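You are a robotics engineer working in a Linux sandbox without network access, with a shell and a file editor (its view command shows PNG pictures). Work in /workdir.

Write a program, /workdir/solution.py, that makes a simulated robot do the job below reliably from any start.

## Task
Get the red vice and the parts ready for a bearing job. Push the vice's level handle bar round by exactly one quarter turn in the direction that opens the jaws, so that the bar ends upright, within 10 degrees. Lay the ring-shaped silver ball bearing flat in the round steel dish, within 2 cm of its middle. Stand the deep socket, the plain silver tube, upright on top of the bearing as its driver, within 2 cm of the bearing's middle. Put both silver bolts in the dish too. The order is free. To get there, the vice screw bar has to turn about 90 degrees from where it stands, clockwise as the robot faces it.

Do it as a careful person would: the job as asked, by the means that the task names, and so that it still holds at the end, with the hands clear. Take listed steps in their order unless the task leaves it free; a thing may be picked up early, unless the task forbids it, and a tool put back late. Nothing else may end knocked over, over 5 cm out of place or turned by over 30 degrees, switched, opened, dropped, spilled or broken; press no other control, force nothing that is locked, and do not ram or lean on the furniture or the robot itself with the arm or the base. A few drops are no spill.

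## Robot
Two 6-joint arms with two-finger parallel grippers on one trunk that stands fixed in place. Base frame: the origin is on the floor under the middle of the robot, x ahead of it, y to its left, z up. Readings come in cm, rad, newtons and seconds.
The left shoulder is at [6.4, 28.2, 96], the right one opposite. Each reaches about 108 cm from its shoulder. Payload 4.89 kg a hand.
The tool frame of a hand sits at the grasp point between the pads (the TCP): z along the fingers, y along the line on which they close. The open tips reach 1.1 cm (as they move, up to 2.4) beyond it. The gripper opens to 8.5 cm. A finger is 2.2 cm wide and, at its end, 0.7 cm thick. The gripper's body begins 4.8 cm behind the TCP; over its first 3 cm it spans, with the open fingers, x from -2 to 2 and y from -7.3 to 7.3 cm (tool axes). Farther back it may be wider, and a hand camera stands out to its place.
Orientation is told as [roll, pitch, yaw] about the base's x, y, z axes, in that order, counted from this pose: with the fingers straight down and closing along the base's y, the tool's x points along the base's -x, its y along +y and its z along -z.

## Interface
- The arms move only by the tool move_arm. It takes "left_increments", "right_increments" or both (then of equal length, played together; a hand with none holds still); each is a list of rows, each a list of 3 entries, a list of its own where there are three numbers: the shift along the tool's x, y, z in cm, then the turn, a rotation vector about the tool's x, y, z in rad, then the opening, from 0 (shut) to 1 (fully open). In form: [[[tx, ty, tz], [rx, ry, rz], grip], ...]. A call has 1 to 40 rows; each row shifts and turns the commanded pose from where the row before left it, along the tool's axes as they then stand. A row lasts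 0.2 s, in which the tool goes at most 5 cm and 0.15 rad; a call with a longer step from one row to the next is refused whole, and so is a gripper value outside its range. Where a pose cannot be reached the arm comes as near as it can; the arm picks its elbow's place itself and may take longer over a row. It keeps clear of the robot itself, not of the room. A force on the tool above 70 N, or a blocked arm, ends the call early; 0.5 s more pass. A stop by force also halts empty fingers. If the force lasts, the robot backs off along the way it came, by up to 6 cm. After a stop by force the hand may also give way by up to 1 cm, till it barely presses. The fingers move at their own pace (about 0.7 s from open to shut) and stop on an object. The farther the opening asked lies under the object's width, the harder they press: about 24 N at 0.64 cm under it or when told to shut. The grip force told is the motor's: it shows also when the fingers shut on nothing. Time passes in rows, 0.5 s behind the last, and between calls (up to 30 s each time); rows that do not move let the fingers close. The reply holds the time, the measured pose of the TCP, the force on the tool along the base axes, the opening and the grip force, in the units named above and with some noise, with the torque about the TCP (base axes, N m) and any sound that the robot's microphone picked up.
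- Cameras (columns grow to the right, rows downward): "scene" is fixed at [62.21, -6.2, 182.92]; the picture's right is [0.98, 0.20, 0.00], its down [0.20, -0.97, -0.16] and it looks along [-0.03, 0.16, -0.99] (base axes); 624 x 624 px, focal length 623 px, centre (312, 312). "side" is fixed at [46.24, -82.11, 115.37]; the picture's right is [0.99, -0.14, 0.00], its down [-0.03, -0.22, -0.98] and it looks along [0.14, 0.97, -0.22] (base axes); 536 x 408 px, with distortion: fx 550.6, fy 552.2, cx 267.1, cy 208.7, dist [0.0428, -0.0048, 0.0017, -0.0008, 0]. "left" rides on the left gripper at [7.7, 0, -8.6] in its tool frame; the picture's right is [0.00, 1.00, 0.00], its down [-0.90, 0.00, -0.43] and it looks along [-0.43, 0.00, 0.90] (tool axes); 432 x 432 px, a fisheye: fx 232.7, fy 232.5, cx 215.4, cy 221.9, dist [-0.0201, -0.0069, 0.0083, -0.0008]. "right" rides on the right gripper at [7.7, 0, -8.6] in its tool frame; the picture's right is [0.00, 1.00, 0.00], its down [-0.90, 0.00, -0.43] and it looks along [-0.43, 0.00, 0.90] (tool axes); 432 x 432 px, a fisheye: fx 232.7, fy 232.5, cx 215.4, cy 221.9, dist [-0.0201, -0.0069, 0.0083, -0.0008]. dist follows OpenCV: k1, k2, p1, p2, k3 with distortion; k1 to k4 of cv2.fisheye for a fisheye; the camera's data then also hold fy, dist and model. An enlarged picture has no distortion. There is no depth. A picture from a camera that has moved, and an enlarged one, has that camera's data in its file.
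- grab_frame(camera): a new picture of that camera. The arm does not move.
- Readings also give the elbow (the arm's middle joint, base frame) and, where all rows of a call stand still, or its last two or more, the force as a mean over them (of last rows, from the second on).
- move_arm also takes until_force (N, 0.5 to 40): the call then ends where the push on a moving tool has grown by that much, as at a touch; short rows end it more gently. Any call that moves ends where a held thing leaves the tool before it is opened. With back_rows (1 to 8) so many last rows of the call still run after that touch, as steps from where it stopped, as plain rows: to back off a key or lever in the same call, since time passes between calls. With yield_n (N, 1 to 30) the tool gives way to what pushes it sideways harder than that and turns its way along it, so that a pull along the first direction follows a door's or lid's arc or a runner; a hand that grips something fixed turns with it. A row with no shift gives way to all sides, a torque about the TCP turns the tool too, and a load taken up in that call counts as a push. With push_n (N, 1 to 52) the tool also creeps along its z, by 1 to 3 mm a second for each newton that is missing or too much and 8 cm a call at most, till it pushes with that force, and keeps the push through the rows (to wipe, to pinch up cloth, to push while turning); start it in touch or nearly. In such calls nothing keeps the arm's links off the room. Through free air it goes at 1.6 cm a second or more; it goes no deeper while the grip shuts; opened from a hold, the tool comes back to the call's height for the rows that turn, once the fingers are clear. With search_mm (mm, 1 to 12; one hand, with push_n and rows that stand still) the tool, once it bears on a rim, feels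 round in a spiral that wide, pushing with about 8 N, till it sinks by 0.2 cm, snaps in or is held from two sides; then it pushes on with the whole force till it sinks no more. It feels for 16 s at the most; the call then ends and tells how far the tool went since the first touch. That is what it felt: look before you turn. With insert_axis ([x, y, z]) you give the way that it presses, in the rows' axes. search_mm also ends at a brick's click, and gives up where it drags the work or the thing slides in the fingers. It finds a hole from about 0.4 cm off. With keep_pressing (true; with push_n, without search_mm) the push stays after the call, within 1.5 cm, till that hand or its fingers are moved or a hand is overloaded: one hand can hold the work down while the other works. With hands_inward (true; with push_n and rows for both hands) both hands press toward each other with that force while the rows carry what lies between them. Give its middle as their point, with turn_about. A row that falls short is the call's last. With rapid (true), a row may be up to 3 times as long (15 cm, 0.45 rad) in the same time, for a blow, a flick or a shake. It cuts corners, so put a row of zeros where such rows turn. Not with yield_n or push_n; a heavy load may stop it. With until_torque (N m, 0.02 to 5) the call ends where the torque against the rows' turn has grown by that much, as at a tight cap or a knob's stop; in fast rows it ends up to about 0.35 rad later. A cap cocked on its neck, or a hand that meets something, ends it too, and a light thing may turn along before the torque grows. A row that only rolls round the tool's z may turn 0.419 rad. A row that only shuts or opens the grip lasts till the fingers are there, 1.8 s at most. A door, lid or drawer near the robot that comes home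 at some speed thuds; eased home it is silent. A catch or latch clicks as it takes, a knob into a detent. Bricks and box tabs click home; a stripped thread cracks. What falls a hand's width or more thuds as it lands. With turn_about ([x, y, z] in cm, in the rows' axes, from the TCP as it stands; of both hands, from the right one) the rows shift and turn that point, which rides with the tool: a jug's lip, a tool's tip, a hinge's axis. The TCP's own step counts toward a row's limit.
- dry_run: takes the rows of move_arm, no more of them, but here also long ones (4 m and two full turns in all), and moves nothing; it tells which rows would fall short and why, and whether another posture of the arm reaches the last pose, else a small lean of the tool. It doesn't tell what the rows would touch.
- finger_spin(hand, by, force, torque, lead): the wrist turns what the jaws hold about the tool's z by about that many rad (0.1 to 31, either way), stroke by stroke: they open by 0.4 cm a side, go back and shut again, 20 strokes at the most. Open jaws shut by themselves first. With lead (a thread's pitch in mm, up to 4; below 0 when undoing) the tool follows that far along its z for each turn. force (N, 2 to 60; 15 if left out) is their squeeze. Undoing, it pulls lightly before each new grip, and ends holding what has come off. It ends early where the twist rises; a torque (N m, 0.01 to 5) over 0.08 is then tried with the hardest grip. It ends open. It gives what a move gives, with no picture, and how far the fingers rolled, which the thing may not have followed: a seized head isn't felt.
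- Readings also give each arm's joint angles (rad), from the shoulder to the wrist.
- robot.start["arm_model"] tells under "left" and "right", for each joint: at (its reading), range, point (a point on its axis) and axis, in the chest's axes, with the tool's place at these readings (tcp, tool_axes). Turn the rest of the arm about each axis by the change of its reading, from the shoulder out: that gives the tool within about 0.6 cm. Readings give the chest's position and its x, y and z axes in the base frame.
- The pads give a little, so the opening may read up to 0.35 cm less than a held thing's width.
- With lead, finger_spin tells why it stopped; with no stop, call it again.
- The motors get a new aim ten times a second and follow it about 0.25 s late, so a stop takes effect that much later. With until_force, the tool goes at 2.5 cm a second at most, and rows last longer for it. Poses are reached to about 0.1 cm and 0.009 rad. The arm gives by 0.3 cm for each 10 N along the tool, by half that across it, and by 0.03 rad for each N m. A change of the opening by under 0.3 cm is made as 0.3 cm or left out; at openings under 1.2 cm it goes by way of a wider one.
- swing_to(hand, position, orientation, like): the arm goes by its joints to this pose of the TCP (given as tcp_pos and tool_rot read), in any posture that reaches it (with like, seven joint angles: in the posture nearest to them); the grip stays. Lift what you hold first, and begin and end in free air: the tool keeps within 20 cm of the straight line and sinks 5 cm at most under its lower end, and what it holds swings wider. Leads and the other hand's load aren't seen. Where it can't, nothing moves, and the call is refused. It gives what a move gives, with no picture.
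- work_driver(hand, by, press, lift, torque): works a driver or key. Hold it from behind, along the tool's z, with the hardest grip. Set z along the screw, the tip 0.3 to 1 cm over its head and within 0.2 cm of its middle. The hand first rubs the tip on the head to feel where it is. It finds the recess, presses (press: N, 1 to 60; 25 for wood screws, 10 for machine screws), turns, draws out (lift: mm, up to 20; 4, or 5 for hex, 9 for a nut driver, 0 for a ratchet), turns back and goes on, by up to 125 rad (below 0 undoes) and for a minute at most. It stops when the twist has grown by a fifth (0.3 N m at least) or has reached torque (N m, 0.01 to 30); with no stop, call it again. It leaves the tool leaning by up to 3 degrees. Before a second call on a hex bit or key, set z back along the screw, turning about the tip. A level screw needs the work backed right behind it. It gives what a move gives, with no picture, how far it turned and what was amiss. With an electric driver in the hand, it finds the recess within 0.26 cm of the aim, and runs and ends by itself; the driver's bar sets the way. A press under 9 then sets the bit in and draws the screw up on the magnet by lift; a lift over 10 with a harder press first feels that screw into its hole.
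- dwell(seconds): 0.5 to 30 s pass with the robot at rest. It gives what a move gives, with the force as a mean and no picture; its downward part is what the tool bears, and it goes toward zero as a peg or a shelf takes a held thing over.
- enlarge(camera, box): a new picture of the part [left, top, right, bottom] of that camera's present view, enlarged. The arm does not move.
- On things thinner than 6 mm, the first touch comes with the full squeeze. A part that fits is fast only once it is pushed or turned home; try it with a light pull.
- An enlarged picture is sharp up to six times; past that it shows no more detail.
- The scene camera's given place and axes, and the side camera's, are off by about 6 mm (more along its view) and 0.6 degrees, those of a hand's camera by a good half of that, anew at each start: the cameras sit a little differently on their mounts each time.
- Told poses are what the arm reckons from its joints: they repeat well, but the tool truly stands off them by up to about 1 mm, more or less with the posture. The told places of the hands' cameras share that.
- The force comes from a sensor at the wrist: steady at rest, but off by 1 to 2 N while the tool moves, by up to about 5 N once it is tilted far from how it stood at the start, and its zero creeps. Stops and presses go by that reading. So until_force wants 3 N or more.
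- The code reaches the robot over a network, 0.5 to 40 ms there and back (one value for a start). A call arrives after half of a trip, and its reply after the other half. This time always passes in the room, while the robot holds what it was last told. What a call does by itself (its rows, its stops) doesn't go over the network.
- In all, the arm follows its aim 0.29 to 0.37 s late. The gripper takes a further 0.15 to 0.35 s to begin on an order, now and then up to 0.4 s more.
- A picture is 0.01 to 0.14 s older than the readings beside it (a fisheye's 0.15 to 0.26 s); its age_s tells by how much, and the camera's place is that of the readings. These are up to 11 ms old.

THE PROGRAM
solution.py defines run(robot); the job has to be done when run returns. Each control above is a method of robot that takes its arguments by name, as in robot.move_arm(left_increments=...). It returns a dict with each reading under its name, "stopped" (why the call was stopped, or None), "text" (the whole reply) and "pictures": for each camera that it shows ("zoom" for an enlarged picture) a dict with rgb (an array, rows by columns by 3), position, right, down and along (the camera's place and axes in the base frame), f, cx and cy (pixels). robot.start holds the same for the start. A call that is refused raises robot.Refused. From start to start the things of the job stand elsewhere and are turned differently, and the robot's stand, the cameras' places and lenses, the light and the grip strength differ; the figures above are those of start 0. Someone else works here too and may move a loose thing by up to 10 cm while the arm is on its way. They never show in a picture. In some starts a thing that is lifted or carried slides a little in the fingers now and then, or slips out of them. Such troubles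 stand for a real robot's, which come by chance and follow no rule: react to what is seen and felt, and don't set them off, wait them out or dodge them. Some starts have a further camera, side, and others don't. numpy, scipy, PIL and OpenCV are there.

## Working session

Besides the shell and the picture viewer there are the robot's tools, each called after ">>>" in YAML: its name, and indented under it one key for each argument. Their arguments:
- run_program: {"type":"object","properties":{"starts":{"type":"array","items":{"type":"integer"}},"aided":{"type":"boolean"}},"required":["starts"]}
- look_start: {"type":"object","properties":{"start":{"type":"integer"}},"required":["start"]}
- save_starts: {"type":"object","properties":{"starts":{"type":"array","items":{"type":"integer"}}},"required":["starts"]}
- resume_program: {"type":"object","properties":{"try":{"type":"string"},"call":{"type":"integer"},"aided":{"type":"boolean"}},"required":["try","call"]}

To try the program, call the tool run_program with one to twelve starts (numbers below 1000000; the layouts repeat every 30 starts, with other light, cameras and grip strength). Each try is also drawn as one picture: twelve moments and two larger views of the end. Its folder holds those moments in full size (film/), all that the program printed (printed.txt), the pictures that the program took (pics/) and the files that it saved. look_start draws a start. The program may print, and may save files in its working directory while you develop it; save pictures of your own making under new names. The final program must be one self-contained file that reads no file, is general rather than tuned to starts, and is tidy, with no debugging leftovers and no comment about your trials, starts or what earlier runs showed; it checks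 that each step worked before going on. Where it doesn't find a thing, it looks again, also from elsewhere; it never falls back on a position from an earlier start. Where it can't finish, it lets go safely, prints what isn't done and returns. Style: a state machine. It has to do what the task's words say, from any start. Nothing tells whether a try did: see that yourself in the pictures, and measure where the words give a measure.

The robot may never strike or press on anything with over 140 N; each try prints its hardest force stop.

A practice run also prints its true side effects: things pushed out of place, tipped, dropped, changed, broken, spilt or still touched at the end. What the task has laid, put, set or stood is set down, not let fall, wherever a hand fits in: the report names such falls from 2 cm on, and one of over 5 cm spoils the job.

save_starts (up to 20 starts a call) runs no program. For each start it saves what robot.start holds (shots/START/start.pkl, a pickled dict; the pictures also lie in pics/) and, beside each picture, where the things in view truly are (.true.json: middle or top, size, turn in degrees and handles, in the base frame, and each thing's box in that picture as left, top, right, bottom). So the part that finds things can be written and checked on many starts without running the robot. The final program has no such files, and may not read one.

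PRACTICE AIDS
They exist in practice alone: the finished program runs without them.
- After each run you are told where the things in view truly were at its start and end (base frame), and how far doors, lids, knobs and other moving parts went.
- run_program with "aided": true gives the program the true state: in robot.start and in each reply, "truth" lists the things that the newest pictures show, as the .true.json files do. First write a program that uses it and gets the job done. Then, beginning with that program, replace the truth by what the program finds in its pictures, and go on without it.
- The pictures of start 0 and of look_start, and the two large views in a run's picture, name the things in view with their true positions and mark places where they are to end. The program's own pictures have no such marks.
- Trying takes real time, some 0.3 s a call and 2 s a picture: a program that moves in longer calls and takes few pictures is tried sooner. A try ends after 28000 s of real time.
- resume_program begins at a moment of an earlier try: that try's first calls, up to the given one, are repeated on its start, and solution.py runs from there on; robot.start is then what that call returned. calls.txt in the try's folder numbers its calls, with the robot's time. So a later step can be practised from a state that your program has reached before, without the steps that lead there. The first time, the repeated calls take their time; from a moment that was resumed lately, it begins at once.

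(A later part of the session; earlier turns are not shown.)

```bash
cd /workdir && ls && wc -l src/*.py && cat src/00_head.py src/10_camera.py
```

```text
dev
pics
runs
shots
solution.py
src
start0
  110 src/00_head.py
  123 src/10_camera.py
  401 src/30_world.py
  348 src/40_plan.py
  380 src/50_eyes.py
  518 src/60_job.py
 1880 total
"""Get the vice and the parts ready for a bearing job.

A state machine (class Job) finds the vice, calibrates the cameras on the bench's grain behind it,
pushes the vice's bar round and then moves one part at a time, looking at the whole bench again
after each, until the pictures show the job done.

Units are cm, rad and N. A pose is [x, y, z, roll, pitch, yaw] of a TCP in the base frame.
"""
from collections import Counter
from dataclasses import dataclass, field, replace
from enum import Enum, auto
from functools import lru_cache
from itertools import product

import cv2
import numpy as np
from scipy import ndimage
from scipy.optimize import least_squares
from scipy.spatial import KDTree
from scipy.spatial.transform import Rotation

# Sizes of the things of the job.
BEARING_RADIUS, BEARING_HEIGHT = 2.0, 1.2
SOCKET_RADIUS, SOCKET_LENGTH = 1.25, 6.0
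BOLT_LENGTH, SHANK_RADIUS, HEAD_RADIUS, HEAD_LENGTH, BOLT_AXIS_HEIGHT = 5.8, 0.5, 0.98, 0.7, 0.85
DISH_RADIUS, DISH_HEIGHT, DISH_FOOT_RADIUS, DISH_FLOOR_RADIUS, DISH_FLOOR_HEIGHT = 7.6, 4.2, 6.9, 6.3, 1.4
BAR_HALF_LENGTH, BAR_RADIUS, BAR_HEIGHT, HUB_RADIUS = 7.6, 0.45, 4.6, 1.3
# The vice as blocks from the middle of its bar: (from, to) along the screw, half width, top above the bench.
VICE_BLOCKS = [(6.5, 19.3, 7.6, 1.6), (15.0, 17.6, 7.3, 2.4), (10.0, 19.8, 4.1, 7.4), (4.4, 10.0, 7.4, 11.7),
               (1.7, 12.5, 4.1, 11.7), (-1.4, 1.7, 1.4, 13.0)]
# Bands across the vice: (from, to) along the screw, height above the bench, and whether they are red.
VICE_PAINT = [(-4.0, 0.0, 1.6, False), (4.6, 5.8, 11.7, True), (6.6, 7.8, 11.7, False), (8.6, 9.8, 11.7, True),
              (14.0, 18.0, 1.6, True)]
CLUTTER_HEIGHTS = (9.5, 14.5)  # least and most that is assumed of other small things
GRINDER_HEIGHT, TALLEST = 22.5, 43.0  # of the green grinder, and of any other bulky thing, such as the scale
USUAL_BENCH = 80.0  # height that is assumed until it has been measured
WANTED = {"bolt": 2, "bearing": 1, "socket": 1}

FULL_OPENING = 8.5
WIDEST_ANGLE = 1.05  # off its axis that a camera is used
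UP = np.array([0.0, 0.0, 1.0])


# ---------------------------------------------------------------------------------------------
# Geometry

def axes_of(poses):
    """The tool's x, y and z axes (columns) at one pose or many."""
    angles = np.asarray(poses, float)[..., 3:]
    return Rotation.from_euler("xyz", angles).as_matrix() @ np.diag([-1.0, 1.0, -1.0])


def level(heading):
    """The level unit vector(s) with this heading."""
    return np.stack([np.cos(heading), np.sin(heading), np.zeros_like(heading, float)], -1)


def heading_of(vector):
    return np.arctan2(vector[..., 1], vector[..., 0])


def wrapped(angle):
    return (angle + np.pi) % (2 * np.pi) - np.pi


def apart(a, b):
    """Distance in the plane of the bench."""
    return np.linalg.norm(np.asarray(a)[..., :2] - np.asarray(b)[..., :2], axis=-1)


def moved(pose, shift):
    return np.asarray(pose, float) + np.r_[shift, 0, 0, 0]


def combinations(*choices):
    """Every combination of the choices, as one array for each."""
    return np.array(list(product(*choices)), float).T


def unit(vector):
    return vector / (np.linalg.norm(vector) + 1e-9)


def ring(centre, axis, radius, towards=None, spread=np.pi):
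    """A circle as rows [point, tangent], or its arc that spreads so far to either side of a direction."""
    first = np.linalg.svd(axis[None])[2][1] if towards is None else unit(towards - (towards @ axis) * axis)
    second = np.cross(axis, first)
    turn = np.linspace(-spread, spread, 4 + int(20 * spread * radius))[:, None]
    return np.c_[centre + radius * (np.cos(turn) * first + np.sin(turn) * second),
                 np.cos(turn) * second - np.sin(turn) * first]


def line(start, end):
    """A straight line as rows [point, tangent]."""
    points = np.linspace(start, end, 2 + int(10 * np.linalg.norm(end - start)))
    return np.c_[points, np.tile(unit(end - start), (len(points), 1))]


def flanks(start, end, radius, eye):
    """The two straight edges of a cylinder's outline."""
    side = radius * unit(np.cross(end - start, eye - start))
    return np.r_[line(start + side, end + side), line(start - side, end - side)]


def rims(start, end, radius, eye):
    """What the eye sees of the circles at a cylinder's ends."""
    axis = unit(end - start)
    spreads = [np.pi if facing > 0 else np.pi / 2 for facing in ((start - eye) @ axis, (eye - end) @ axis)]
    return np.concatenate([ring(centre, axis, radius, eye - centre, spread)
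                           for centre, spread in zip((start, end), spreads)])


# ---------------------------------------------------------------------------------------------
# Cameras

class View:
    """A picture and its camera. The fix (shift, rotation vector) corrects the camera's told place."""

    def __init__(self, picture, fix=np.zeros(6), blind=None):
        self.picture, self.rgb = picture, picture["rgb"]
        self.usable = np.pad(np.ones(np.subtract(self.rgb.shape[:2], 4), bool), 2)
        if blind is not None:
            self.usable &= ~blind
        told = np.array([picture["right"], picture["down"], picture["along"]], float)
        self.position = picture["position"] + fix[:3] @ told
        self.axes = Rotation.from_rotvec(fix[3:]).as_matrix().T @ told

    def pixels(self, points):
        """Column and row of each point; far outside the picture if it is not in front of the camera."""
        picture = self.picture
        x, y, z = np.moveaxis((points - self.position) @ self.axes.T, -1, 0)
        off_axis = np.arctan2(np.hypot(x, y), z)
        if picture.get("model") == "fisheye":
            scale = off_axis * np.polyval([*picture["dist"][::-1], 1], off_axis ** 2) / (np.hypot(x, y) + 1e-9)
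        else:
            scale = 1 / np.maximum(z, 1e-3)
        pixels = np.stack([picture["f"] * scale * x + picture["cx"],
                           picture.get("fy", picture["f"]) * scale * y + picture["cy"]], -1) - 0.5
        return np.where(off_axis[..., None] < WIDEST_ANGLE, pixels, -1e4)

    def shows(self, points, mask=True):
        """Which points are in the picture, and within the mask if there is one."""
        pixels = np.clip(np.round(self.pixels(points)).astype(int), 0, np.array(self.usable.shape[::-1]) - 1)
        return (self.usable & mask)[pixels[..., 1], pixels[..., 0]]

    def sharpness(self, point):
        """Pixels to a cm at this point."""
        return self.picture["f"] / np.linalg.norm(point - self.position)

    def on_plane(self, points, origin, normal=UP):
        """Where the rays through the points meet a plane."""
        rays = points - self.position
        return self.position + rays * (((origin - self.position) @ normal) / (rays @ normal))[..., None]

    def colours(self, points, scale):
        """The picture at a grid of points, smoothed to suit that many points to a cm."""
        blur = 0.4 * self.sharpness(points.mean((0, 1))) / scale
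        image = self.rgb.astype(np.float32)
        if blur > 0.5:
            image = cv2.GaussianBlur(image, (0, 0), blur)
        return cv2.remap(image, self.pixels(points).astype(np.float32), None, cv2.INTER_LINEAR,
                         borderMode=cv2.BORDER_REPLICATE)


def grid_round(centre, half, scale, plane=np.eye(3)):
    """A grid of points round the centre; its columns go along the plane's first axis, its rows along the second."""
    columns, rows = np.round(np.broadcast_to(half, 2) * scale)
    steps = np.stack(np.meshgrid(np.arange(-columns, columns + 1), np.arange(-rows, rows + 1)), -1)
    return centre + steps @ plane[:2] / scale


def grain_features(view, centre, half, plane):
    """Marks in the bench's grain: their places, their rays in the camera's axes and their descriptors."""
    scale = 8
    grid = grid_round(centre, half, scale, plane)
    grey = np.log(view.colours(grid, 2 * scale).sum(2) + 10)
    grain = cv2.GaussianBlur(grey, (0, 0), 1) - cv2.GaussianBlur(grey, (0, 0), 12)
    grain = np.clip(128 + 500 * grain, 0, 255).astype(np.uint8)
    sift = cv2.SIFT_create(contrastThreshold=0.02)
    found = sift.detect(grain, cv2.erode(view.shows(grid).astype(np.uint8), np.ones((9, 9))))
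    marks, descriptors = sift.compute(grain, [cv2.KeyPoint(*mark.pt, mark.size, 0, mark.response, mark.octave)
                                              for mark in {mark.pt: mark for mark in found}.values()])
    places = grid[0, 0] + (np.reshape([mark.pt for mark in marks], (-1, 2)) - 0.25) @ plane[:2] / scale
    return places, (places - view.position) @ view.axes.T, descriptors


class Calibration:
    """The cameras' fixes and the bench's height that make pictures from many places agree on its grain."""
    CAMERAS = ("left", "right", "scene")
    SPREAD = np.repeat([0.3, 0.005, 0.3, 0.005, 0.6, 0.01], 3)  # of the fixes

    def __init__(self, shots, centre, half, plane):
        self.shots, self.pairs = shots, []
        self.values = np.r_[np.zeros(18), centre[2]]
        features = [grain_features(View(picture), centre, half, plane) for _, picture in shots]
        for i, j in zip(*np.triu_indices(len(shots), 1)):
            (places, rays, marks), (other_places, other_rays, other_marks) = features[i], features[j]
            if shots[i][0] == shots[j][0] == "scene" or min(len(places), len(other_places)) < 5:
                continue
            matches = [(a.queryIdx, a.trainIdx) for a, b in cv2.BFMatcher().knnMatch(marks, other_marks, 2)
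                       if a.distance < 0.7 * b.distance and apart(places[a.queryIdx], other_places[a.trainIdx]) < 6]
            if matches:
                first, second = np.transpose(matches)
                self.pairs.append((i, j, rays[first], other_rays[second]))

    @property
    def height(self):
        return self.values[18]

    def fix(self, camera):
        return self.values[6 * self.CAMERAS.index(camera):][:6]

    def places(self, values):
        """Where each mark lies according to the first and to the second picture that shows it."""
        views = [View(picture, values[6 * self.CAMERAS.index(camera):][:6]) for camera, picture in self.shots]
        return np.concatenate([[views[k].on_plane(views[k].position + rays @ views[k].axes, values[18] * UP)[:, :2]
                                for k, rays in ((i, first), (j, second))] for i, j, first, second in self.pairs], 1)

    def solve(self, height=None):
        """Fit the fixes, and the height unless it is given. Returns the marks on which the pictures agree."""
        def residuals(values, weights):
            gaps = np.subtract(*self.places(values)) * weights[:, None]
            height_error = 0 if height is None else values[18] - height
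            return np.r_[gaps.ravel() / 0.2, values[:18] / self.SPREAD, 500 * height_error]

        for tolerance in (2, 1, 0.5, 0.25, 0.12, 0.08, 0.08):
            weights = 1 / (1 + (apart(*self.places(self.values)) / tolerance) ** 2)
            fit = least_squares(residuals, self.values, args=[weights], x_scale=np.r_[self.SPREAD, 1], max_nfev=2)
            self.values = fit.x
        first, second = self.places(self.values)
        marks = first[apart(first, second) < 0.15]
        marks = marks[KDTree(marks).query_ball_point(marks, 3, return_length=True) > 5]
        return np.c_[marks, np.full(len(marks), self.height)]
```

```bash
cd /workdir && cat src/30_world.py
```

```text
# ---------------------------------------------------------------------------------------------
# What stands on the bench

def corner_distance(*excess):
    """Signed distance to a solid, from how far a point is outside it along each of its axes."""
    outside = np.sqrt(sum(np.maximum(e, 0) ** 2 for e in excess))
    return outside + np.minimum(np.maximum.reduce(excess), 0)


@dataclass(eq=False)
class Part:
    """A loose part. Its axis points up if it stands, to the head if it is a bolt, and to the lower end if it leans."""
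    kind: str
    centre: np.ndarray
    axis: np.ndarray
    score: float = 1.0
    covered: bool = False  # a bearing with the socket on it
    mouth_seen: bool = False  # a fallen socket whose axis is known to point to its open end
    lacks: str = ""  # what the light doesn't bring out on a bolt: its "thread" or its "sheen"

    @classmethod
    def resting(cls, kind, place, axis=UP):
        part = cls(kind, place, axis)
        return replace(part, centre=place + part.rest_height * UP)

    @property
    def lying(self):
        return bool(abs(self.axis[2]) < 0.7)

    @property
    def fallen(self):
        return self.kind == "socket" and self.lying

    @property
    def leaning(self):
        return self.lying and bool(abs(self.axis[2]) > 0.3)

    @property
    def looks(self):
        return "fallen" if self.fallen else self.kind

    @property
    def width(self):
        return 2 * {"bearing": BEARING_RADIUS, "socket": SOCKET_RADIUS, "bolt": SHANK_RADIUS}[self.kind]

    @property
    def length(self):
        return {"bearing": BEARING_HEIGHT, "socket": SOCKET_LENGTH, "bolt": BOLT_LENGTH}[self.kind]

    @property
    def rest_height(self):
        """Height of its middle above what it rests on."""
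        if self.kind == "bolt":
            return BOLT_AXIS_HEIGHT
        return (self.length * abs(self.axis[2]) + self.width * np.hypot(*self.axis[:2])) / 2

    def same_as(self, other):
        return self.looks == other.looks and apart(self.centre, other.centre) < 1.2

    def turned(self, angle):
        return replace(self, axis=Rotation.from_euler("z", angle).apply(self.axis))

    def cylinders(self):
        """Its shape: (middle along the axis, half length, radius) of each cylinder."""
        head = (BOLT_LENGTH - HEAD_LENGTH) / 2, HEAD_LENGTH / 2, HEAD_RADIUS
        return [(0, self.length / 2, self.width / 2)] + [head] * (self.kind == "bolt")

    def distance(self, points):
        offset = points - self.centre
        along = offset @ self.axis
        across = np.sqrt(np.maximum((offset ** 2).sum(-1) - along ** 2, 0))
        return np.minimum.reduce([corner_distance(abs(along - middle) - half, across - radius)
                                  for middle, half, radius in self.cylinders()])

    def surface(self):
        """Points spread over its surface."""
        first, second = np.linalg.svd(self.axis[None])[2][1:]
        points = []
        for middle, half, radius in self.cylinders():
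            along, turn = combinations(np.linspace(middle - half, middle + half, 2 + int(half)),
                                       np.linspace(0, 2 * np.pi, 4 + int(6 * radius), endpoint=False))
            points.append(np.outer(along, self.axis)
                          + radius * (np.outer(np.cos(turn), first) + np.outer(np.sin(turn), second)))
        return self.centre + np.concatenate(points)

    def features(self, eye):
        """What it shows to the eye: groups of sharp edges, and groups of broad bright streaks."""
        axis, half = self.axis, self.length / 2
        start, end = self.centre - half * axis, self.centre + half * axis
        if self.kind == "bearing":
            pairs = [(BEARING_RADIUS, 1.65)] + [(1.25, 0.85)] * (not self.covered)
            return [np.concatenate([ring(end, axis, radius) for radius in pair]) for pair in pairs], []
        if self.kind == "bolt":
            neck = end - HEAD_LENGTH * axis
            crest = ring(start, axis, SHANK_RADIUS, eye - self.centre, 0.8)
            thread = np.concatenate([crest + np.r_[shift, 0, 0, 0] for shift in np.linspace(0, neck - start, 30)])
            head = np.r_[rims(neck, end, 0.9, eye), flanks(neck, end, 0.9, eye)]
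            if self.lacks == "sheen":
                return [*np.array_split(thread, 2), head, head], []
            shank = flanks(start, neck, SHANK_RADIUS, eye) if self.lacks == "thread" else thread
            return [shank, head], np.array_split(line(start, neck), 2)
        if self.lying:
            ends = [ring(centre, axis, SOCKET_RADIUS, eye - centre, 1.3) for centre in (start, end)]
            return ends + np.array_split(flanks(start, end, SOCKET_RADIUS, eye), 2), []
        return [ring(end, axis, SOCKET_RADIUS), ring(end, axis, SOCKET_RADIUS - 0.3)], []


@dataclass(eq=False)
class Dish:
    centre: np.ndarray  # of its foot
    score: float = 1.0
    rim_only: bool = False

    def features(self, _eye):
        rim = ring(self.centre + DISH_HEIGHT * UP, UP, DISH_RADIUS - 0.05)
        floor = ring(self.centre + (DISH_FLOOR_HEIGHT - 0.15) * UP, UP, DISH_FLOOR_RADIUS + 0.15)
        return np.array_split(rim, 3) if self.rim_only else [rim, floor], []


@dataclass(eq=False)
class Vice:
    centre: np.ndarray  # of the bar
    heading: float  # of the screw, away from the robot
    angle: float = 0.0  # of the bar, clockwise from level
    score: float = 1.0

    @property
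    def axes(self):
        """The directions along the screw, to the left of it and up."""
        return np.array([level(self.heading), level(self.heading + np.pi / 2), UP])

    def local(self, points):
        """Coordinates along the screw and to the left of it, and the height above the bench."""
        return np.moveaxis((points - self.centre) @ self.axes.T + BAR_HEIGHT * UP, -1, 0)

    def point(self, along, left, height=0.0):
        return self.centre + np.array([along, left, height - BAR_HEIGHT]) @ self.axes

    def distance(self, points):
        along, left, height = self.local(points)
        return np.minimum.reduce([
            corner_distance(abs(along - (near + far) / 2) - (far - near) / 2, abs(left) - half, height - top)
            for near, far, half, top in VICE_BLOCKS])

    def bar_point(self, angle, left, up=0.0):
        """A point that turns with the bar: left and up from the hub while the bar is level."""
        across = left * np.cos(angle) - up * np.sin(angle)
        height = left * np.sin(angle) + up * np.cos(angle)
        return self.centre + np.stack([across, height], -1) @ self.axes[1:]

    def features(self, eye):
        screw = HUB_RADIUS * level(self.heading)
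        hub = self.centre - screw, self.centre + screw, HUB_RADIUS, eye
        rods = [flanks(*self.bar_point(self.angle, side * np.array([1.8, BAR_HALF_LENGTH - 0.8])), BAR_RADIUS, eye)
                for side in (-1, 1)]
        ends = self.bar_point(self.angle, BAR_HALF_LENGTH * np.array([-1, 1]))
        knobs = [ring(end, unit(eye - end), 0.6) for end in ends]
        return rods + [np.concatenate([flanks(*hub), rims(*hub), *knobs])], []


@dataclass(eq=False)
class Clutter:
    """Distances to everything else that stands tall on the bench, on a 1 cm grid."""
    corner: np.ndarray
    axes: np.ndarray
    distances: np.ndarray

    def distance(self, points):
        cells = (points - self.corner) @ self.axes.T
        within = ndimage.map_coordinates(self.distances, np.moveaxis(cells, -1, 0), order=1, mode="nearest")
        outside = np.maximum(-cells, cells - self.distances.shape + 1)
        return corner_distance(within, *np.moveaxis(outside, -1, 0))

    def grow_near(self, point):
        """Let it reach a little farther out round about a point."""
        cells = self.corner + np.moveaxis(np.indices(self.distances.shape), 0, -1) @ self.axes
        self.distances -= 0.8 * (apart(cells, point) < 10)


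@dataclass(eq=False)
class World:
    """What is known of the bench and the things on it."""
    bench: float = USUAL_BENCH  # height of its top
    outline: np.ndarray = field(default_factory=lambda: np.zeros((0, 2)))  # polygon within which it is known to be
    vice: Vice = None
    clutter: Clutter = None
    dish: np.ndarray = None  # the middle of its foot
    parts: list = field(default_factory=list)

    def of_kind(self, kind):
        return [part for part in self.parts if part.kind == kind]

    def first(self, kind):
        return next(iter(self.of_kind(kind)), None)

    def missing(self):
        return [kind for kind, count in WANTED.items() if len(self.of_kind(kind)) < count]

    def in_dish(self, point):
        return self.dish is not None and apart(point, self.dish) < DISH_FLOOR_RADIUS

    def ground(self, point):
        """The place on the bench, or on the dish's floor, under a point."""
        return np.r_[point[:2], self.bench + DISH_FLOOR_HEIGHT * self.in_dish(point)]

    def move_dish(self, dish):
        """Put the dish at a new place, with what is in it. Returns the shift."""
        shift = dish - self.dish
        for part in self.parts:
            part.centre = part.centre + shift * self.in_dish(part.centre)
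        self.dish = dish
        return shift

    def extend_outline(self, points):
        self.outline = cv2.convexHull(np.float32(np.r_[self.outline, points[:, :2]]))[:, 0]

    def inside_edge(self, point):
        return cv2.pointPolygonTest(self.outline, (float(point[0]), float(point[1])), True)

    def dish_distance(self, points):
        radius, height = apart(points, self.dish), points[..., 2] - self.bench
        slope = np.arctan2(DISH_RADIUS - 0.2 - DISH_FLOOR_RADIUS, DISH_HEIGHT - DISH_FLOOR_HEIGHT)
        inner = (DISH_FLOOR_RADIUS - radius) * np.cos(slope) + (height - DISH_FLOOR_HEIGHT) * np.sin(slope)
        outer = radius - np.interp(height, [DISH_FLOOR_HEIGHT / 2, DISH_HEIGHT - 1], [DISH_FOOT_RADIUS, DISH_RADIUS])
        return np.maximum(inner, corner_distance(outer, height - DISH_HEIGHT))

    def distance(self, points):
        """Distance to the nearest thing on the bench. Each counts as solid down to the bench."""
        gaps = np.full(points.shape[:-1], 50.0)
        for thing in [self.vice, self.clutter] + self.parts:
            if thing is not None:
                gaps = np.minimum(gaps, thing.distance(points))
        return gaps if self.dish is None else np.minimum(gaps, self.dish_distance(points))


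# ---------------------------------------------------------------------------------------------
# The gripper and the arms

def tip_reach(opening):
    """How far the fingertips stand beyond the TCP."""
    return np.sqrt(5.75 ** 2 - (opening / 2 - 0.55) ** 2) - 3.3


def tip_drop(axes, opening):
    """How far the lowest corner of the fingertips hangs under the point midway between them."""
    return 1.1 * abs(axes[..., 2, 0]) + (opening / 2 + 0.7) * abs(axes[..., 2, 1])


@lru_cache
def gripper_shape(opening):
    """Balls [x, y, z, radius] in the tool frame that cover the gripper; on the fingers they are points."""
    half, tip = opening / 2, tip_reach(opening)
    knuckle, elbow = (half + 3.2, tip - 4.1, 1.4), (6.7, -6.0 - 0.3 * opening, 1.4)
    outlines = [  # corners (y, z, half width in x), spacing, points across, radius
        ([(half, tip, 1.1), (half + 0.7, tip, 1.1), (half + 1.25, tip - 0.75, 1.1), knuckle], 0.5, 5, 0.0),
        ([(half, tip - 0.9, 1.1), (half, tip - 3.5, 1.1)], 1.0, 2, 0.0),
        ([(half + 0.6, tip - 4.0, 1.5), (1.3, -7.4, 1.5)], 1.2, 2, 0.6),
        ([knuckle, elbow], 1.0, 3, 0.2)]
    balls = []
    for corners, spacing, across, radius in outlines:
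        for a, b in zip(corners, corners[1:]):
            for y, z, x in np.linspace(a, b, 2 + int(np.linalg.norm(np.subtract(a, b)) / spacing)):
                balls += [(share * x, side * y, z, radius) for share in np.linspace(-1, 1, across) for side in (-1, 1)]
    balls += [(x, y, -5.4, 0.8) for x in (-1.2, 1.2) for y in (-1.5, 0, 1.5)]  # palm
    balls += [(3.2 * np.cos(a), 3.2 * np.sin(a), -9.9, 1.0) for a in np.arange(12) * np.pi / 6]  # body
    balls += [(0, 0, z, 4.5) for z in (-13, -16, -19)]
    balls += [(-4.5, y, z, 1.2) for y in (-1.7, 0, 1.7) for z in (-8.3, -10.5)]  # connector box
    balls += [(8.2, 0, -9.6, 2.4), (5.3, 0, -11.4, 1.3)]  # camera
    return np.unique(np.round(balls, 3), axis=0)


def path(stations, step):
    """Poses through the stations, a row apart."""
    poses = [stations[0]]
    for station in stations[1:]:
        change = station - poses[-1]
        count = max(1.0, np.linalg.norm(change[:3]) / step, abs(change[3:]).sum() / 0.13)
        poses += list(np.linspace(poses[-1], station, int(np.ceil(count)) + 1)[1:])
    return np.array(poses)


class Link:
    """The robot and its latest readings."""

    def __init__(self, robot):
        self.robot, self.reading = robot, robot.start

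    def move(self, **arguments):
        self.reading = self.robot.move_arm(**arguments)
        return self.reading["stopped"]


class Arm:
    UPPER, FORE, OFFSET, WRIST, HAND = 42.5, 39.2, 13.3, 10.0, 24.2  # link lengths
    LINK_RADIUS, FORE_BULK = 5.0, 1.6  # of the balls that cover the links, and what the forearm needs more underneath
    STRETCH = 81.4  # farthest from shoulder to wrist with the elbow still a little bent

    def __init__(self, link, name):
        self.link, self.name, self.side = link, name, 1 if name == "left" else -1
        start = link.robot.start
        self.base = np.add(start["chest position"], start["arm_model"][name]["point"][0])
        self.park, self.grip = self.overhead(), 1.0

    def overhead(self, swing=0.0, out=44.0):
        """A pose above everything on the bench: so far out from the arm's base, swung so far to its own side."""
        heading = self.side * swing
        return np.r_[(self.base + out * level(heading))[:2], USUAL_BENCH + TALLEST + 3, 0, 0, heading]

    @property
    def width(self):
        return self.link.reading[self.name + "_width"]

    @property
    def pose(self):
        """The measured pose, its yaw counted through the turn of the last joint."""
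        reading = self.link.reading
        pose = np.r_[reading[self.name + "_tcp_pos"], reading[self.name + "_tool_rot"]]
        joints = reading[self.name + "_joint angles"]
        yaw = self.side * (joints[6] - joints[0])
        pose[5] = yaw + wrapped(pose[5] - yaw)
        return pose

    @property
    def parked(self):
        return np.allclose(self.pose, self.park, atol=0.5)

    def unwound(self, poses):
        """The poses with each yaw counted within half a turn of the arm's own heading."""
        poses = np.array(poses, float)
        ahead = heading_of(poses[..., :3] - self.base) + 0.15 * self.side
        poses[..., 5] = ahead + wrapped(poses[..., 5] - ahead)
        return poses

    def posture(self, poses, spare=0.0):
        """For each pose: whether the arm reaches it with so much to spare, and balls that cover its links there."""
        axes = axes_of(poses)
        tool = axes[:, :, 2]
        outer = poses[:, :3] - self.HAND * tool
        heading = heading_of(outer - self.base) + self.side * np.arcsin(
            np.minimum(self.OFFSET / apart(outer, self.base), 1))
        ahead, normal = level(heading), level(heading + np.pi / 2)
        link = np.cross(tool, normal)
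        link /= np.linalg.norm(link, axis=1, keepdims=True)
        inner = outer - self.WRIST * link
        end = inner + self.side * self.OFFSET * normal
        out, up = ((end - self.base) * ahead).sum(1), end[:, 2] - self.base[2]
        stretch = np.hypot(out, up)
        rise = np.arctan2(up, out) + np.arccos(np.clip(
            (stretch ** 2 + self.UPPER ** 2 - self.FORE ** 2) / (2 * stretch * self.UPPER), -1, 1))
        elbow = self.base + self.UPPER * (np.cos(rise)[:, None] * ahead + np.sin(rise)[:, None] * UP)
        twist = np.arctan2((link * axes[:, :, 1]).sum(1), -(link * axes[:, :, 0]).sum(1))
        reached = ((stretch < self.STRETCH - spare) & (stretch > 25) & (self.side * outer[:, 1] > -24)
                   & (abs(twist) < 2.8) & (abs(poses[:, 5] - heading) < 2.9))
        balls = [outer, outer + 4 * tool, (outer + inner) / 2, inner, inner - 2.5 * link, (inner + end) / 2,
                 end + 2.5 * self.side * normal]
        balls += [end + share * (elbow - end) - self.FORE_BULK * UP for share in np.linspace(0, 1, 11)]
        inward = -self.side * self.OFFSET * normal
        balls += [elbow + share * inward - self.FORE_BULK * UP for share in (0.5, 1, 1.3)]
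        balls += [elbow + inward + share * (self.base - elbow) for share in (0.2, 0.4, 0.6)]
        return reached, np.stack(balls, 1)

    def clearance(self, world, poses, opening, load=None):
        """Least gap between the things on the bench and the arm, its gripper and the load (points in
        the tool frame) at each pose; minus infinity where the arm doesn't reach."""
        reached, links = self.posture(poses)
        result = np.full(len(poses), -np.inf)
        shape = gripper_shape(opening)
        if load is not None:
            shape = np.r_[shape, np.c_[load, np.zeros(len(load))]]
        radii = np.r_[shape[:, 3], np.full(links.shape[1], self.LINK_RADIUS)]
        for batch in np.array_split(np.flatnonzero(reached), 1 + reached.sum() // 200):
            if len(batch):
                hand = poses[batch, None, :3] + shape[:, :3] @ axes_of(poses[batch]).transpose(0, 2, 1)
                points = np.concatenate([hand, links[batch]], 1)
                gaps = world.distance(points)
                gaps = np.where(radii > 0, np.minimum(gaps, points[..., 2] - world.bench), gaps)
                result[batch] = (gaps - radii).min(1)
        return result

    def move(self, *goals, step=4.0, touch=None):
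        """Go through the goals and come to rest. With touch (N), stop where the tool meets that force.
        Returns why the move stopped early, or None."""
        poses = path([self.pose, *goals], step)
        axes = axes_of(poses)
        rows = [[(axes[i].T @ (poses[i + 1, :3] - poses[i, :3])).tolist(),
                 Rotation.from_matrix(axes[i].T @ axes[i + 1]).as_rotvec().tolist(), self.grip]
                for i in range(len(poses) - 1)]
        rows += [[[0, 0, 0], [0, 0, 0], self.grip]] * 2
        options = {"until_force": touch} if touch else {}
        for first in range(0, len(rows), 40):
            stopped = self.link.move(**{self.name + "_increments": rows[first:first + 40]}, **options)
            if stopped:
                return stopped
        short = abs(self.pose - poses[-1])
        return "fell short" if short[:3].max() > 0.7 or short[3:].max() > 0.08 else None

    def open_to(self, opening):
        self.grip = min(1.0, opening / FULL_OPENING)
        self.link.move(**{self.name + "_increments": [[[0, 0, 0], [0, 0, 0], self.grip]] * 4})
```

```bash
cd /workdir && cat src/40_plan.py
```

```text
# ---------------------------------------------------------------------------------------------
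# Planning grasps, set-downs and the ways between them

TIP_GAP = 0.2  # left under the fingertips where they take a low part
SOCKET_GRIP_HEIGHT = 2.2  # of the fingertips above the foot of a standing socket
RELEASE_PLAY = 0.8  # by how much the fingers open to let go
HOVER = 7.0  # the hand looks from this far above a grasp or a set-down
CARRY_HEIGHT = 3.6  # of a held part above where it is taken or set down
ALL_ROUND = np.arange(24) * np.pi / 12  # the headings that are tried


class Style(Enum):
    """How a part is taken."""
    ACROSS = auto()  # by its sides, to be set down as it stood
    STAND_UP = auto()  # a fallen socket by its sides, to be turned upright
    ENDWISE = auto()  # a lying part by its ends, where there is no room beside it


def crowding(clearance):
    """The cost of a small clearance."""
    return np.where(clearance > 0.05, 1 / np.clip(clearance, 0.05, 2.0) - 0.5, np.inf)


@dataclass(eq=False)
class Hold:
    """A part in the fingers."""
    part: Part  # in the tool frame
    roll: float  # of the tool when the part is to be set down
    pitch: float

    @classmethod
    def taken(cls, part, pose, style):
        axes = axes_of(pose)
        held = replace(part, centre=(part.centre - pose[:3]) @ axes, axis=part.axis @ axes)
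        return cls(held, pose[3], pose[4] + (style is Style.STAND_UP) * np.pi / 2)

    @property
    def width(self):
        """How far the part keeps the fingers apart."""
        return self.part.length if abs(self.part.axis[1]) > 0.7 else self.part.width

    @property
    def down(self):
        """The way down in the tool frame when the part is to be set down."""
        return -UP @ axes_of([0, 0, 0, self.roll, self.pitch, 0])

    @property
    def slack(self):
        """How far a socket can slide down without leaving the fingers. The flat parts would drop out at once."""
        tips = np.array([0, 0, tip_reach(self.width)])
        return ((tips - self.part.surface()) @ self.down).max() if self.part.kind == "socket" else 0.0

    def load(self):
        """Points in the tool frame that cover the part, also if it has slid."""
        return np.concatenate([self.part.surface() + slide * self.down for slide in {0.0, 0.85 * self.slack}])

    def lifted(self, pose):
        """The pose raised to the height at which the part is carried."""
        return moved(pose, max(CARRY_HEIGHT, self.slack + 0.8) * UP)

    def part_at(self, pose):
        axes = axes_of(pose)
        return replace(self.part, centre=pose[:3] + axes @ self.part.centre, axis=axes @ self.part.axis)

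    def poses(self, places, yaws, rolls=None):
        """The poses that rest the part on these places, or the fingertips if they would get there first."""
        poses = np.zeros((len(yaws), 6))
        poses[:, 3], poses[:, 4], poses[:, 5] = self.roll if rolls is None else rolls, self.pitch, yaws
        axes = axes_of(poses)
        poses[:, :3] = places + self.part_at(poses[0]).rest_height * UP - axes @ self.part.centre
        tips = poses[:, 2] + axes[:, 2, 2] * tip_reach(self.width) - tip_drop(axes, self.width + RELEASE_PLAY)
        poses[:, 2] += np.maximum(places[:, 2] - tips, 0)
        return poses

    def yaw_for(self, heading):
        """The yaw of the tool at which a lying part has this heading."""
        return heading - heading_of(self.part_at(np.array([0, 0, 0, self.roll, self.pitch, 0])).axis)


@dataclass(eq=False)
class Move:
    """One part taken by one arm to the dish, or to a free place on the bench."""
    arm: Arm
    part: Part
    style: Style
    grasp: np.ndarray
    opening: float
    hold: Hold
    to_dish: bool
    place: np.ndarray
    cost: float
    replans: int = 0


@dataclass(eq=False)
class Planner:
    world: World
    arms: list
    failures: list = field(default_factory=list)  # poses at which a grasp or a set-down went wrong
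    worked_out: dict = field(default_factory=dict)  # results that depend only on the dish's place and contents

    def without(self, *parts):
        """A planner for the bench as it would be without these parts."""
        return replace(self, world=replace(self.world, parts=[part for part in self.world.parts if part not in parts]))

    def handiest_first(self):
        """The arms, first the nearest of those that have room to work in the dish."""
        key = tuple(self.world.dish)
        if key not in self.worked_out:
            empty = self.without(*self.world.parts)
            self.worked_out[key] = sorted(self.arms, key=lambda arm: (
                np.isinf(empty.bearing_ways(arm)[0]).all(), apart(arm.base, self.world.dish)))
        return self.worked_out[key]

    def dish_arm(self):
        return self.handiest_first()[0]

    def costs(self, arm, poses, opening, load=None):
        """The cost of working at each pose, coming straight down from above it."""
        cost = np.full(len(poses), np.inf)
        above = arm.posture(poses, 0.5)[0] & arm.posture(poses + [0, 0, HOVER, 0, 0, 0], 0.5)[0]
        if above.any():
            cost[above] = crowding(arm.clearance(self.world, poses[above], opening, load))
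        for failure in self.failures:
            cost += 6 * ((apart(poses, failure) < 1.5) & (abs(wrapped(poses[:, 3:] - failure[3:])).max(1) < 0.2))
        return cost + 0.05 * wrapped(poses[:, 5] - heading_of(poses[:, :3] - arm.base)) ** 2

    def grasps(self, arm, part, style):
        """Ways to take a part, as (cost, pose, opening), the cheapest for each lean of the tool."""
        pitches, ends = np.radians(np.arange(-35, 31, 5)), heading_of(np.array([part.axis, -part.axis]))
        width, lowest = part.width, part.centre[2] - part.rest_height + TIP_GAP  # lowest: of the fingertips
        if style is Style.STAND_UP:  # from its open end, which then comes up
            yaws = ends[1:] if part.mouth_seen else ends
            roll, pitch, yaw, off = combinations([0], np.radians([-45, -40, -35, -30]), yaws, [0])
        elif style is Style.ENDWISE:
            roll, pitch, yaw, off = combinations([0], pitches, ends + np.pi / 2, [0, -0.5, 0.5])
            width, lowest = part.length, part.centre[2] - 0.75 * (part.kind == "bolt")
        elif part.lying:
            roll, pitch, yaw, off = combinations(np.radians(np.arange(-12, 13, 4)), pitches, ends, [0, -0.7, -1.4])
            lowest = max(lowest, part.centre[2] - 0.7)
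        else:
            roll, pitch, yaw, off = combinations([0], pitches, ALL_ROUND, [0])
        effort = 8 * pitch ** 2 * (style is not Style.STAND_UP) + 60 * roll ** 2 + abs(off)
        poses = np.c_[np.zeros((len(yaw), 3)), roll, pitch, yaw]
        axes = axes_of(poses)
        tool = axes[:, :, 2]
        points = part.centre + np.outer(off, np.cross(UP, part.axis) if style is Style.ENDWISE else part.axis)
        points -= 0.9 * level(heading_of(tool)) * (style is Style.STAND_UP)
        best = {}
        for play, risk in ((1.7, 0), (0.9, 1.5)):
            tips = lowest + tip_drop(axes, width + play)
            if part.kind == "socket" and not part.lying:
                tips = part.centre[2] - part.rest_height + SOCKET_GRIP_HEIGHT
                points[:, 2] = tips + 1.3
            poses[:, :3] = points + tool * ((tips - points[:, 2]) / tool[:, 2] - tip_reach(width))[:, None]
            poses = arm.unwound(poses)
            costs = self.costs(arm, poses, width + play) + effort + risk
            if style is Style.ENDWISE and part.kind == "bolt":  # a finger has to reach past the middle of its thin end
                thin_end = part.centre + (SHANK_RADIUS - BOLT_AXIS_HEIGHT) * UP
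                costs += 12 * np.maximum(0.2 - tip_reach(width) + ((thin_end - poses[:, :3]) * tool).sum(1), 0)
            for cost, pose in zip(costs, poses.copy()):
                lean = (pose[3], pose[4], part.lying and level(pose[5]) @ part.axis > 0)
                if cost < best.get(lean, [np.inf])[0]:
                    best[lean] = (cost, pose, width + play)
        return sorted(best.values(), key=lambda grasp: grasp[0])

    def bearing_ways(self, arm):
        """The cheapest ways to lay the bearing: their costs, and the points that it and the fingertips then take up."""
        bearing = Part.resting("bearing", self.world.ground(self.world.dish))
        pitch, yaw = combinations(np.radians(np.arange(-35, 36, 5)), ALL_ROUND)
        poses, opening = np.c_[np.zeros((len(yaw), 4)), pitch, yaw], bearing.width + RELEASE_PLAY
        poses[:, :3] = bearing.centre - axes_of(poses)[:, :, 2] * (tip_reach(bearing.width) - 0.2)
        among_bolts = self.without(*self.world.of_kind("bearing"), *self.world.of_kind("socket"))
        costs = among_bolts.costs(arm, arm.unwound(poses), opening) + 8 * pitch ** 2
        count = len(ALL_ROUND)
        best = np.argmin(costs.reshape(-1, count), 0) * count + np.arange(count)  # the best pitch for each yaw
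        tips = gripper_shape(opening)[gripper_shape(opening)[:, 2] > tip_reach(opening) - 2, :3]
        points = [np.r_[pose[:3] + tips @ axes_of(pose).T, bearing.surface()] for pose in poses[best]]
        return costs[best], np.array(points)

    def bolt_spots(self):
        """Places and headings for a bolt round the middle of the dish, and what laying the bearing would then cost."""
        world = self.world
        key = (*world.dish, tuple(part for part in world.parts if world.in_dish(part.centre)))
        if key not in self.worked_out:
            side, out, along, flip = combinations(ALL_ROUND, [2.8, 3.1, 3.5, 3.9, 4.3], [-0.8, 0, 0.8], [-1, 1])
            headings = side + flip * np.pi / 2
            places = world.ground(world.dish) + out[:, None] * level(side) + along[:, None] * level(headings)
            costs, points = self.bearing_ways(self.dish_arm())
            gaps = [Part.resting("bolt", place, level(heading)).distance(points).min(1)
                    for place, heading in zip(places, headings)]
            costs = np.minimum((costs + crowding(np.array(gaps) - 0.1)).min(1), 30)
            keep = costs < costs.min() + 15
            self.worked_out[key] = places[keep], headings[keep], costs[keep] - costs.min()
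        return self.worked_out[key]

    def bolt_places(self, hold):
        """Where the bolt leaves the bearing room; if need be with the tool rolled, or from a little above the floor."""
        places, headings, costs = self.bolt_spots()
        index, roll, lift = combinations(range(len(places)), np.radians(np.arange(-24, 25, 6)), [0, 0.6])
        index = index.astype(int)
        poses = hold.poses(places[index], hold.yaw_for(headings[index]), roll)
        poses[:, 2] += lift
        return poses, costs[index] + 6 * (roll - hold.roll) ** 2 + 8 * lift

    def bearing_places(self, hold):
        """In the middle of the dish, or a little off it if that gives the fingers room."""
        yaw, off, towards = combinations(ALL_ROUND, [0, 0.4, 0.8], ALL_ROUND[::3])
        keep = (off > 0) | (towards == 0)
        places = self.world.dish + DISH_FLOOR_HEIGHT * UP + level(towards[keep]) * off[keep, None]
        return hold.poses(places, yaw[keep]), 3 * off[keep]

    def socket_places(self, hold):
        top = self.world.first("bearing").centre + BEARING_HEIGHT / 2 * UP
        return hold.poses(np.tile(top, (len(ALL_ROUND), 1)), ALL_ROUND), 0

    def free_places(self, arms, count, near):
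        """Open places on the bench that these arms reach with ease, and their costs, the cheapest first."""
        world = self.world
        low, high = world.outline.min(0), world.outline.max(0)
        places = combinations(np.arange(low[0], high[0], 2), np.arange(low[1], high[1], 2), [world.bench]).T
        inside = np.array([world.inside_edge(place) for place in places])
        room = np.minimum.reduce([inside, world.distance(places + UP), world.clutter.distance(places + UP) - 4,
                                  apart(places, world.dish) - DISH_RADIUS])
        costs = 0.8 * np.maximum(9 - room, 0) + 0.03 * apart(places, near)
        for arm in arms:
            costs += 0.4 * np.maximum(apart(places, arm.base) - 86, 0) + np.maximum(-18 - arm.side * places[:, 1], 0)
        order = [i for i in np.argsort(costs) if room[i] > 4][:count]
        return places[order], costs[order]

    def stand_up_costs(self, places, headings):
        """The cost of taking a socket that lies at each place, its open end at each heading, to stand it up."""
        yaws, opening = headings + np.pi, 2 * SOCKET_RADIUS + 1.7
        poses = np.c_[places - 2 * level(yaws) + 2.8 * UP, np.zeros(len(yaws)), np.full(len(yaws), -0.7), yaws]
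        return np.min([self.costs(arm, arm.unwound(poses), opening) for arm in self.arms], 0).clip(max=12)

    def bench_places(self, arm, hold, near):
        """Where the part can be taken on: a bolt along the arm that works in the dish, a fallen socket with room
        before its open end, or before both ends if that one isn't known."""
        places, costs = self.free_places({arm, self.dish_arm()}, 25, near)
        if not len(places):
            return np.zeros((0, 6)), 0
        index, turn = combinations(range(len(places)), ALL_ROUND[::2])
        places, costs = places[index.astype(int)], costs[index.astype(int)]
        if not hold.part_at(np.array([0, 0, 0, hold.roll, hold.pitch, 0])).lying:
            return hold.poses(places, turn), costs
        headings = heading_of(places - self.dish_arm().base) + turn
        if hold.part.kind == "bolt":
            costs = costs + 2 * np.sin(turn) ** 2
        else:
            ends = [headings] if hold.part.mouth_seen else [headings, headings + np.pi]
            costs = costs + np.mean([self.stand_up_costs(places, end) for end in ends], 0)
        return hold.poses(places, hold.yaw_for(headings)), costs

    def set_down(self, arm, hold, to_dish, near, limit=np.inf):
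        """The cheapest pose in which to set the held part down and its cost; None and the limit if none costs less."""
        planner = self
        if not to_dish:
            poses, effort = self.bench_places(arm, hold, near)
        elif hold.part.kind == "socket":
            poses, effort = self.socket_places(hold)
            planner = self.without(*self.world.of_kind("bearing"))
        else:
            poses, effort = self.bolt_places(hold) if hold.part.kind == "bolt" else self.bearing_places(hold)
        poses, best = arm.unwound(poses), None
        effort = effort + 0.1 * abs(poses[:, 5] - near[5])
        for batch in np.array_split(np.argsort(effort), 1 + len(poses) // 300):
            if not len(batch) or effort[batch[0]] >= limit:
                break
            costs = planner.costs(arm, poses[batch], hold.width + RELEASE_PLAY, hold.part.surface()) + effort[batch]
            if costs.min() < limit:
                best, limit = poses[batch[np.argmin(costs)]], costs.min()
        return best, limit

    def best_move(self, arm, part, to_dish, style, limit):
        """The cheapest move of this kind, if it costs less than the limit."""
        best, others = None, self.without(part)
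        for cost, grasp, opening in others.grasps(arm, part, style)[:30]:
            if cost + 0.5 >= limit:
                break
            hold = Hold.taken(part, grasp, style)
            place, more = others.set_down(arm, hold, to_dish, grasp, limit - cost)
            if place is not None and others.route(arm, hold.lifted(grasp), hold.lifted(place), hold.width, hold.load()):
                limit = cost + more
                best = Move(arm, part, style, grasp, opening, hold, to_dish, place, limit)
        return best

    def cost_after(self, move):
        """The cost of going on from where a move leaves its part: into the dish, or upright if it has fallen."""
        part, least = move.hold.part_at(move.place), np.inf
        style = Style.STAND_UP if part.fallen else Style.ACROSS
        for arm in self.handiest_first():
            onward = self.without(move.part).best_move(arm, part, not part.fallen, style, least)
            least = onward.cost if onward else least
        return least

    def plan(self, part, to_dish):
        """The best next move for a part: onto the bench, or to the dish, be it by way of the bench."""
        if part.fallen:  # each way: straight into the dish or not, style, extra cost
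            ways = [(False, Style.STAND_UP, 0)] * (not self.world.in_dish(part.centre))
            ways += [(False, Style.ACROSS, 10)]
        else:
            ways = [(True, Style.ACROSS, 0)] * to_dish + [(False, Style.ACROSS, 3)]
        ways += [(False, Style.ENDWISE, 13)] * (part.lying and not part.leaning)
        best, limit = None, np.inf
        for (direct, style, extra), arm in product(ways, self.handiest_first()):
            move = self.best_move(arm, part, direct, style, limit - extra)
            if move:
                cost = move.cost + extra + (self.cost_after(move) if to_dish and not direct else 0)
                best, limit = (move, cost) if cost < limit else (best, limit)
        return best

    def lifts(self, arm, way, opening, load):
        """By how much each pose of a way is best raised to clear things, and the cost of the worst between its ends.
        A load isn't raised far for a little more room near the ends, where it has to come down anyway."""
        steps = np.minimum(np.arange(len(way)), np.arange(len(way))[::-1])  # from the nearer end
        margin, weights = (4.0, np.full(len(way), 30)) if load is None else (1.3, np.minimum(4 + 6 * steps, 30))
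        lifts, costs = np.zeros(len(way)), np.full(len(way), np.inf)
        for lift in 0.7 * np.arange(46):
            tried = np.flatnonzero(costs > lift)
            if not len(tried):
                break
            gaps = arm.clearance(self.world, way[tried] + [0, 0, lift, 0, 0, 0], opening, load)
            cost = lift + weights[tried] * np.maximum(margin - gaps, 0)
            better = (cost < costs[tried]) & ((gaps > 0.3) | (steps[tried] == 0))
            lifts[tried[better]], costs[tried[better]] = lift, cost[better]
        return lifts, costs[1:-1].max()

    def route(self, arm, start, goal, opening, load=None):
        """Poses from the start to the goal that keep clear of things. A load stays low and over the bench.
        None if there is no safe way."""
        middle = (start + goal) / 2
        vias = [moved(middle, 12 * level(heading)) * [1, 1, 1, 0, 0, 1] for heading in np.arange(4) * np.pi / 2]
        best, least = None, np.inf
        for via in [middle] + [via for via in vias if load is None or self.world.inside_edge(via) > 5]:
            detour = 0.25 * apart(via, middle)
            if detour >= least:
                continue
            way = path([start, via, goal], 3.5 if load is None else 2.0)
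            lifts, cost = self.lifts(arm, way, opening, load)
            if detour + cost < least:
                way[:, 2] += lifts
                eased = way.copy()
                eased[:, 2] = np.maximum(way[:, 2], ndimage.maximum_filter1d(way[:, 2] * (lifts > 0), 3))
                best, least = [*np.where(arm.posture(eased)[0][:, None], eased, way), goal], detour + cost
        return best
```

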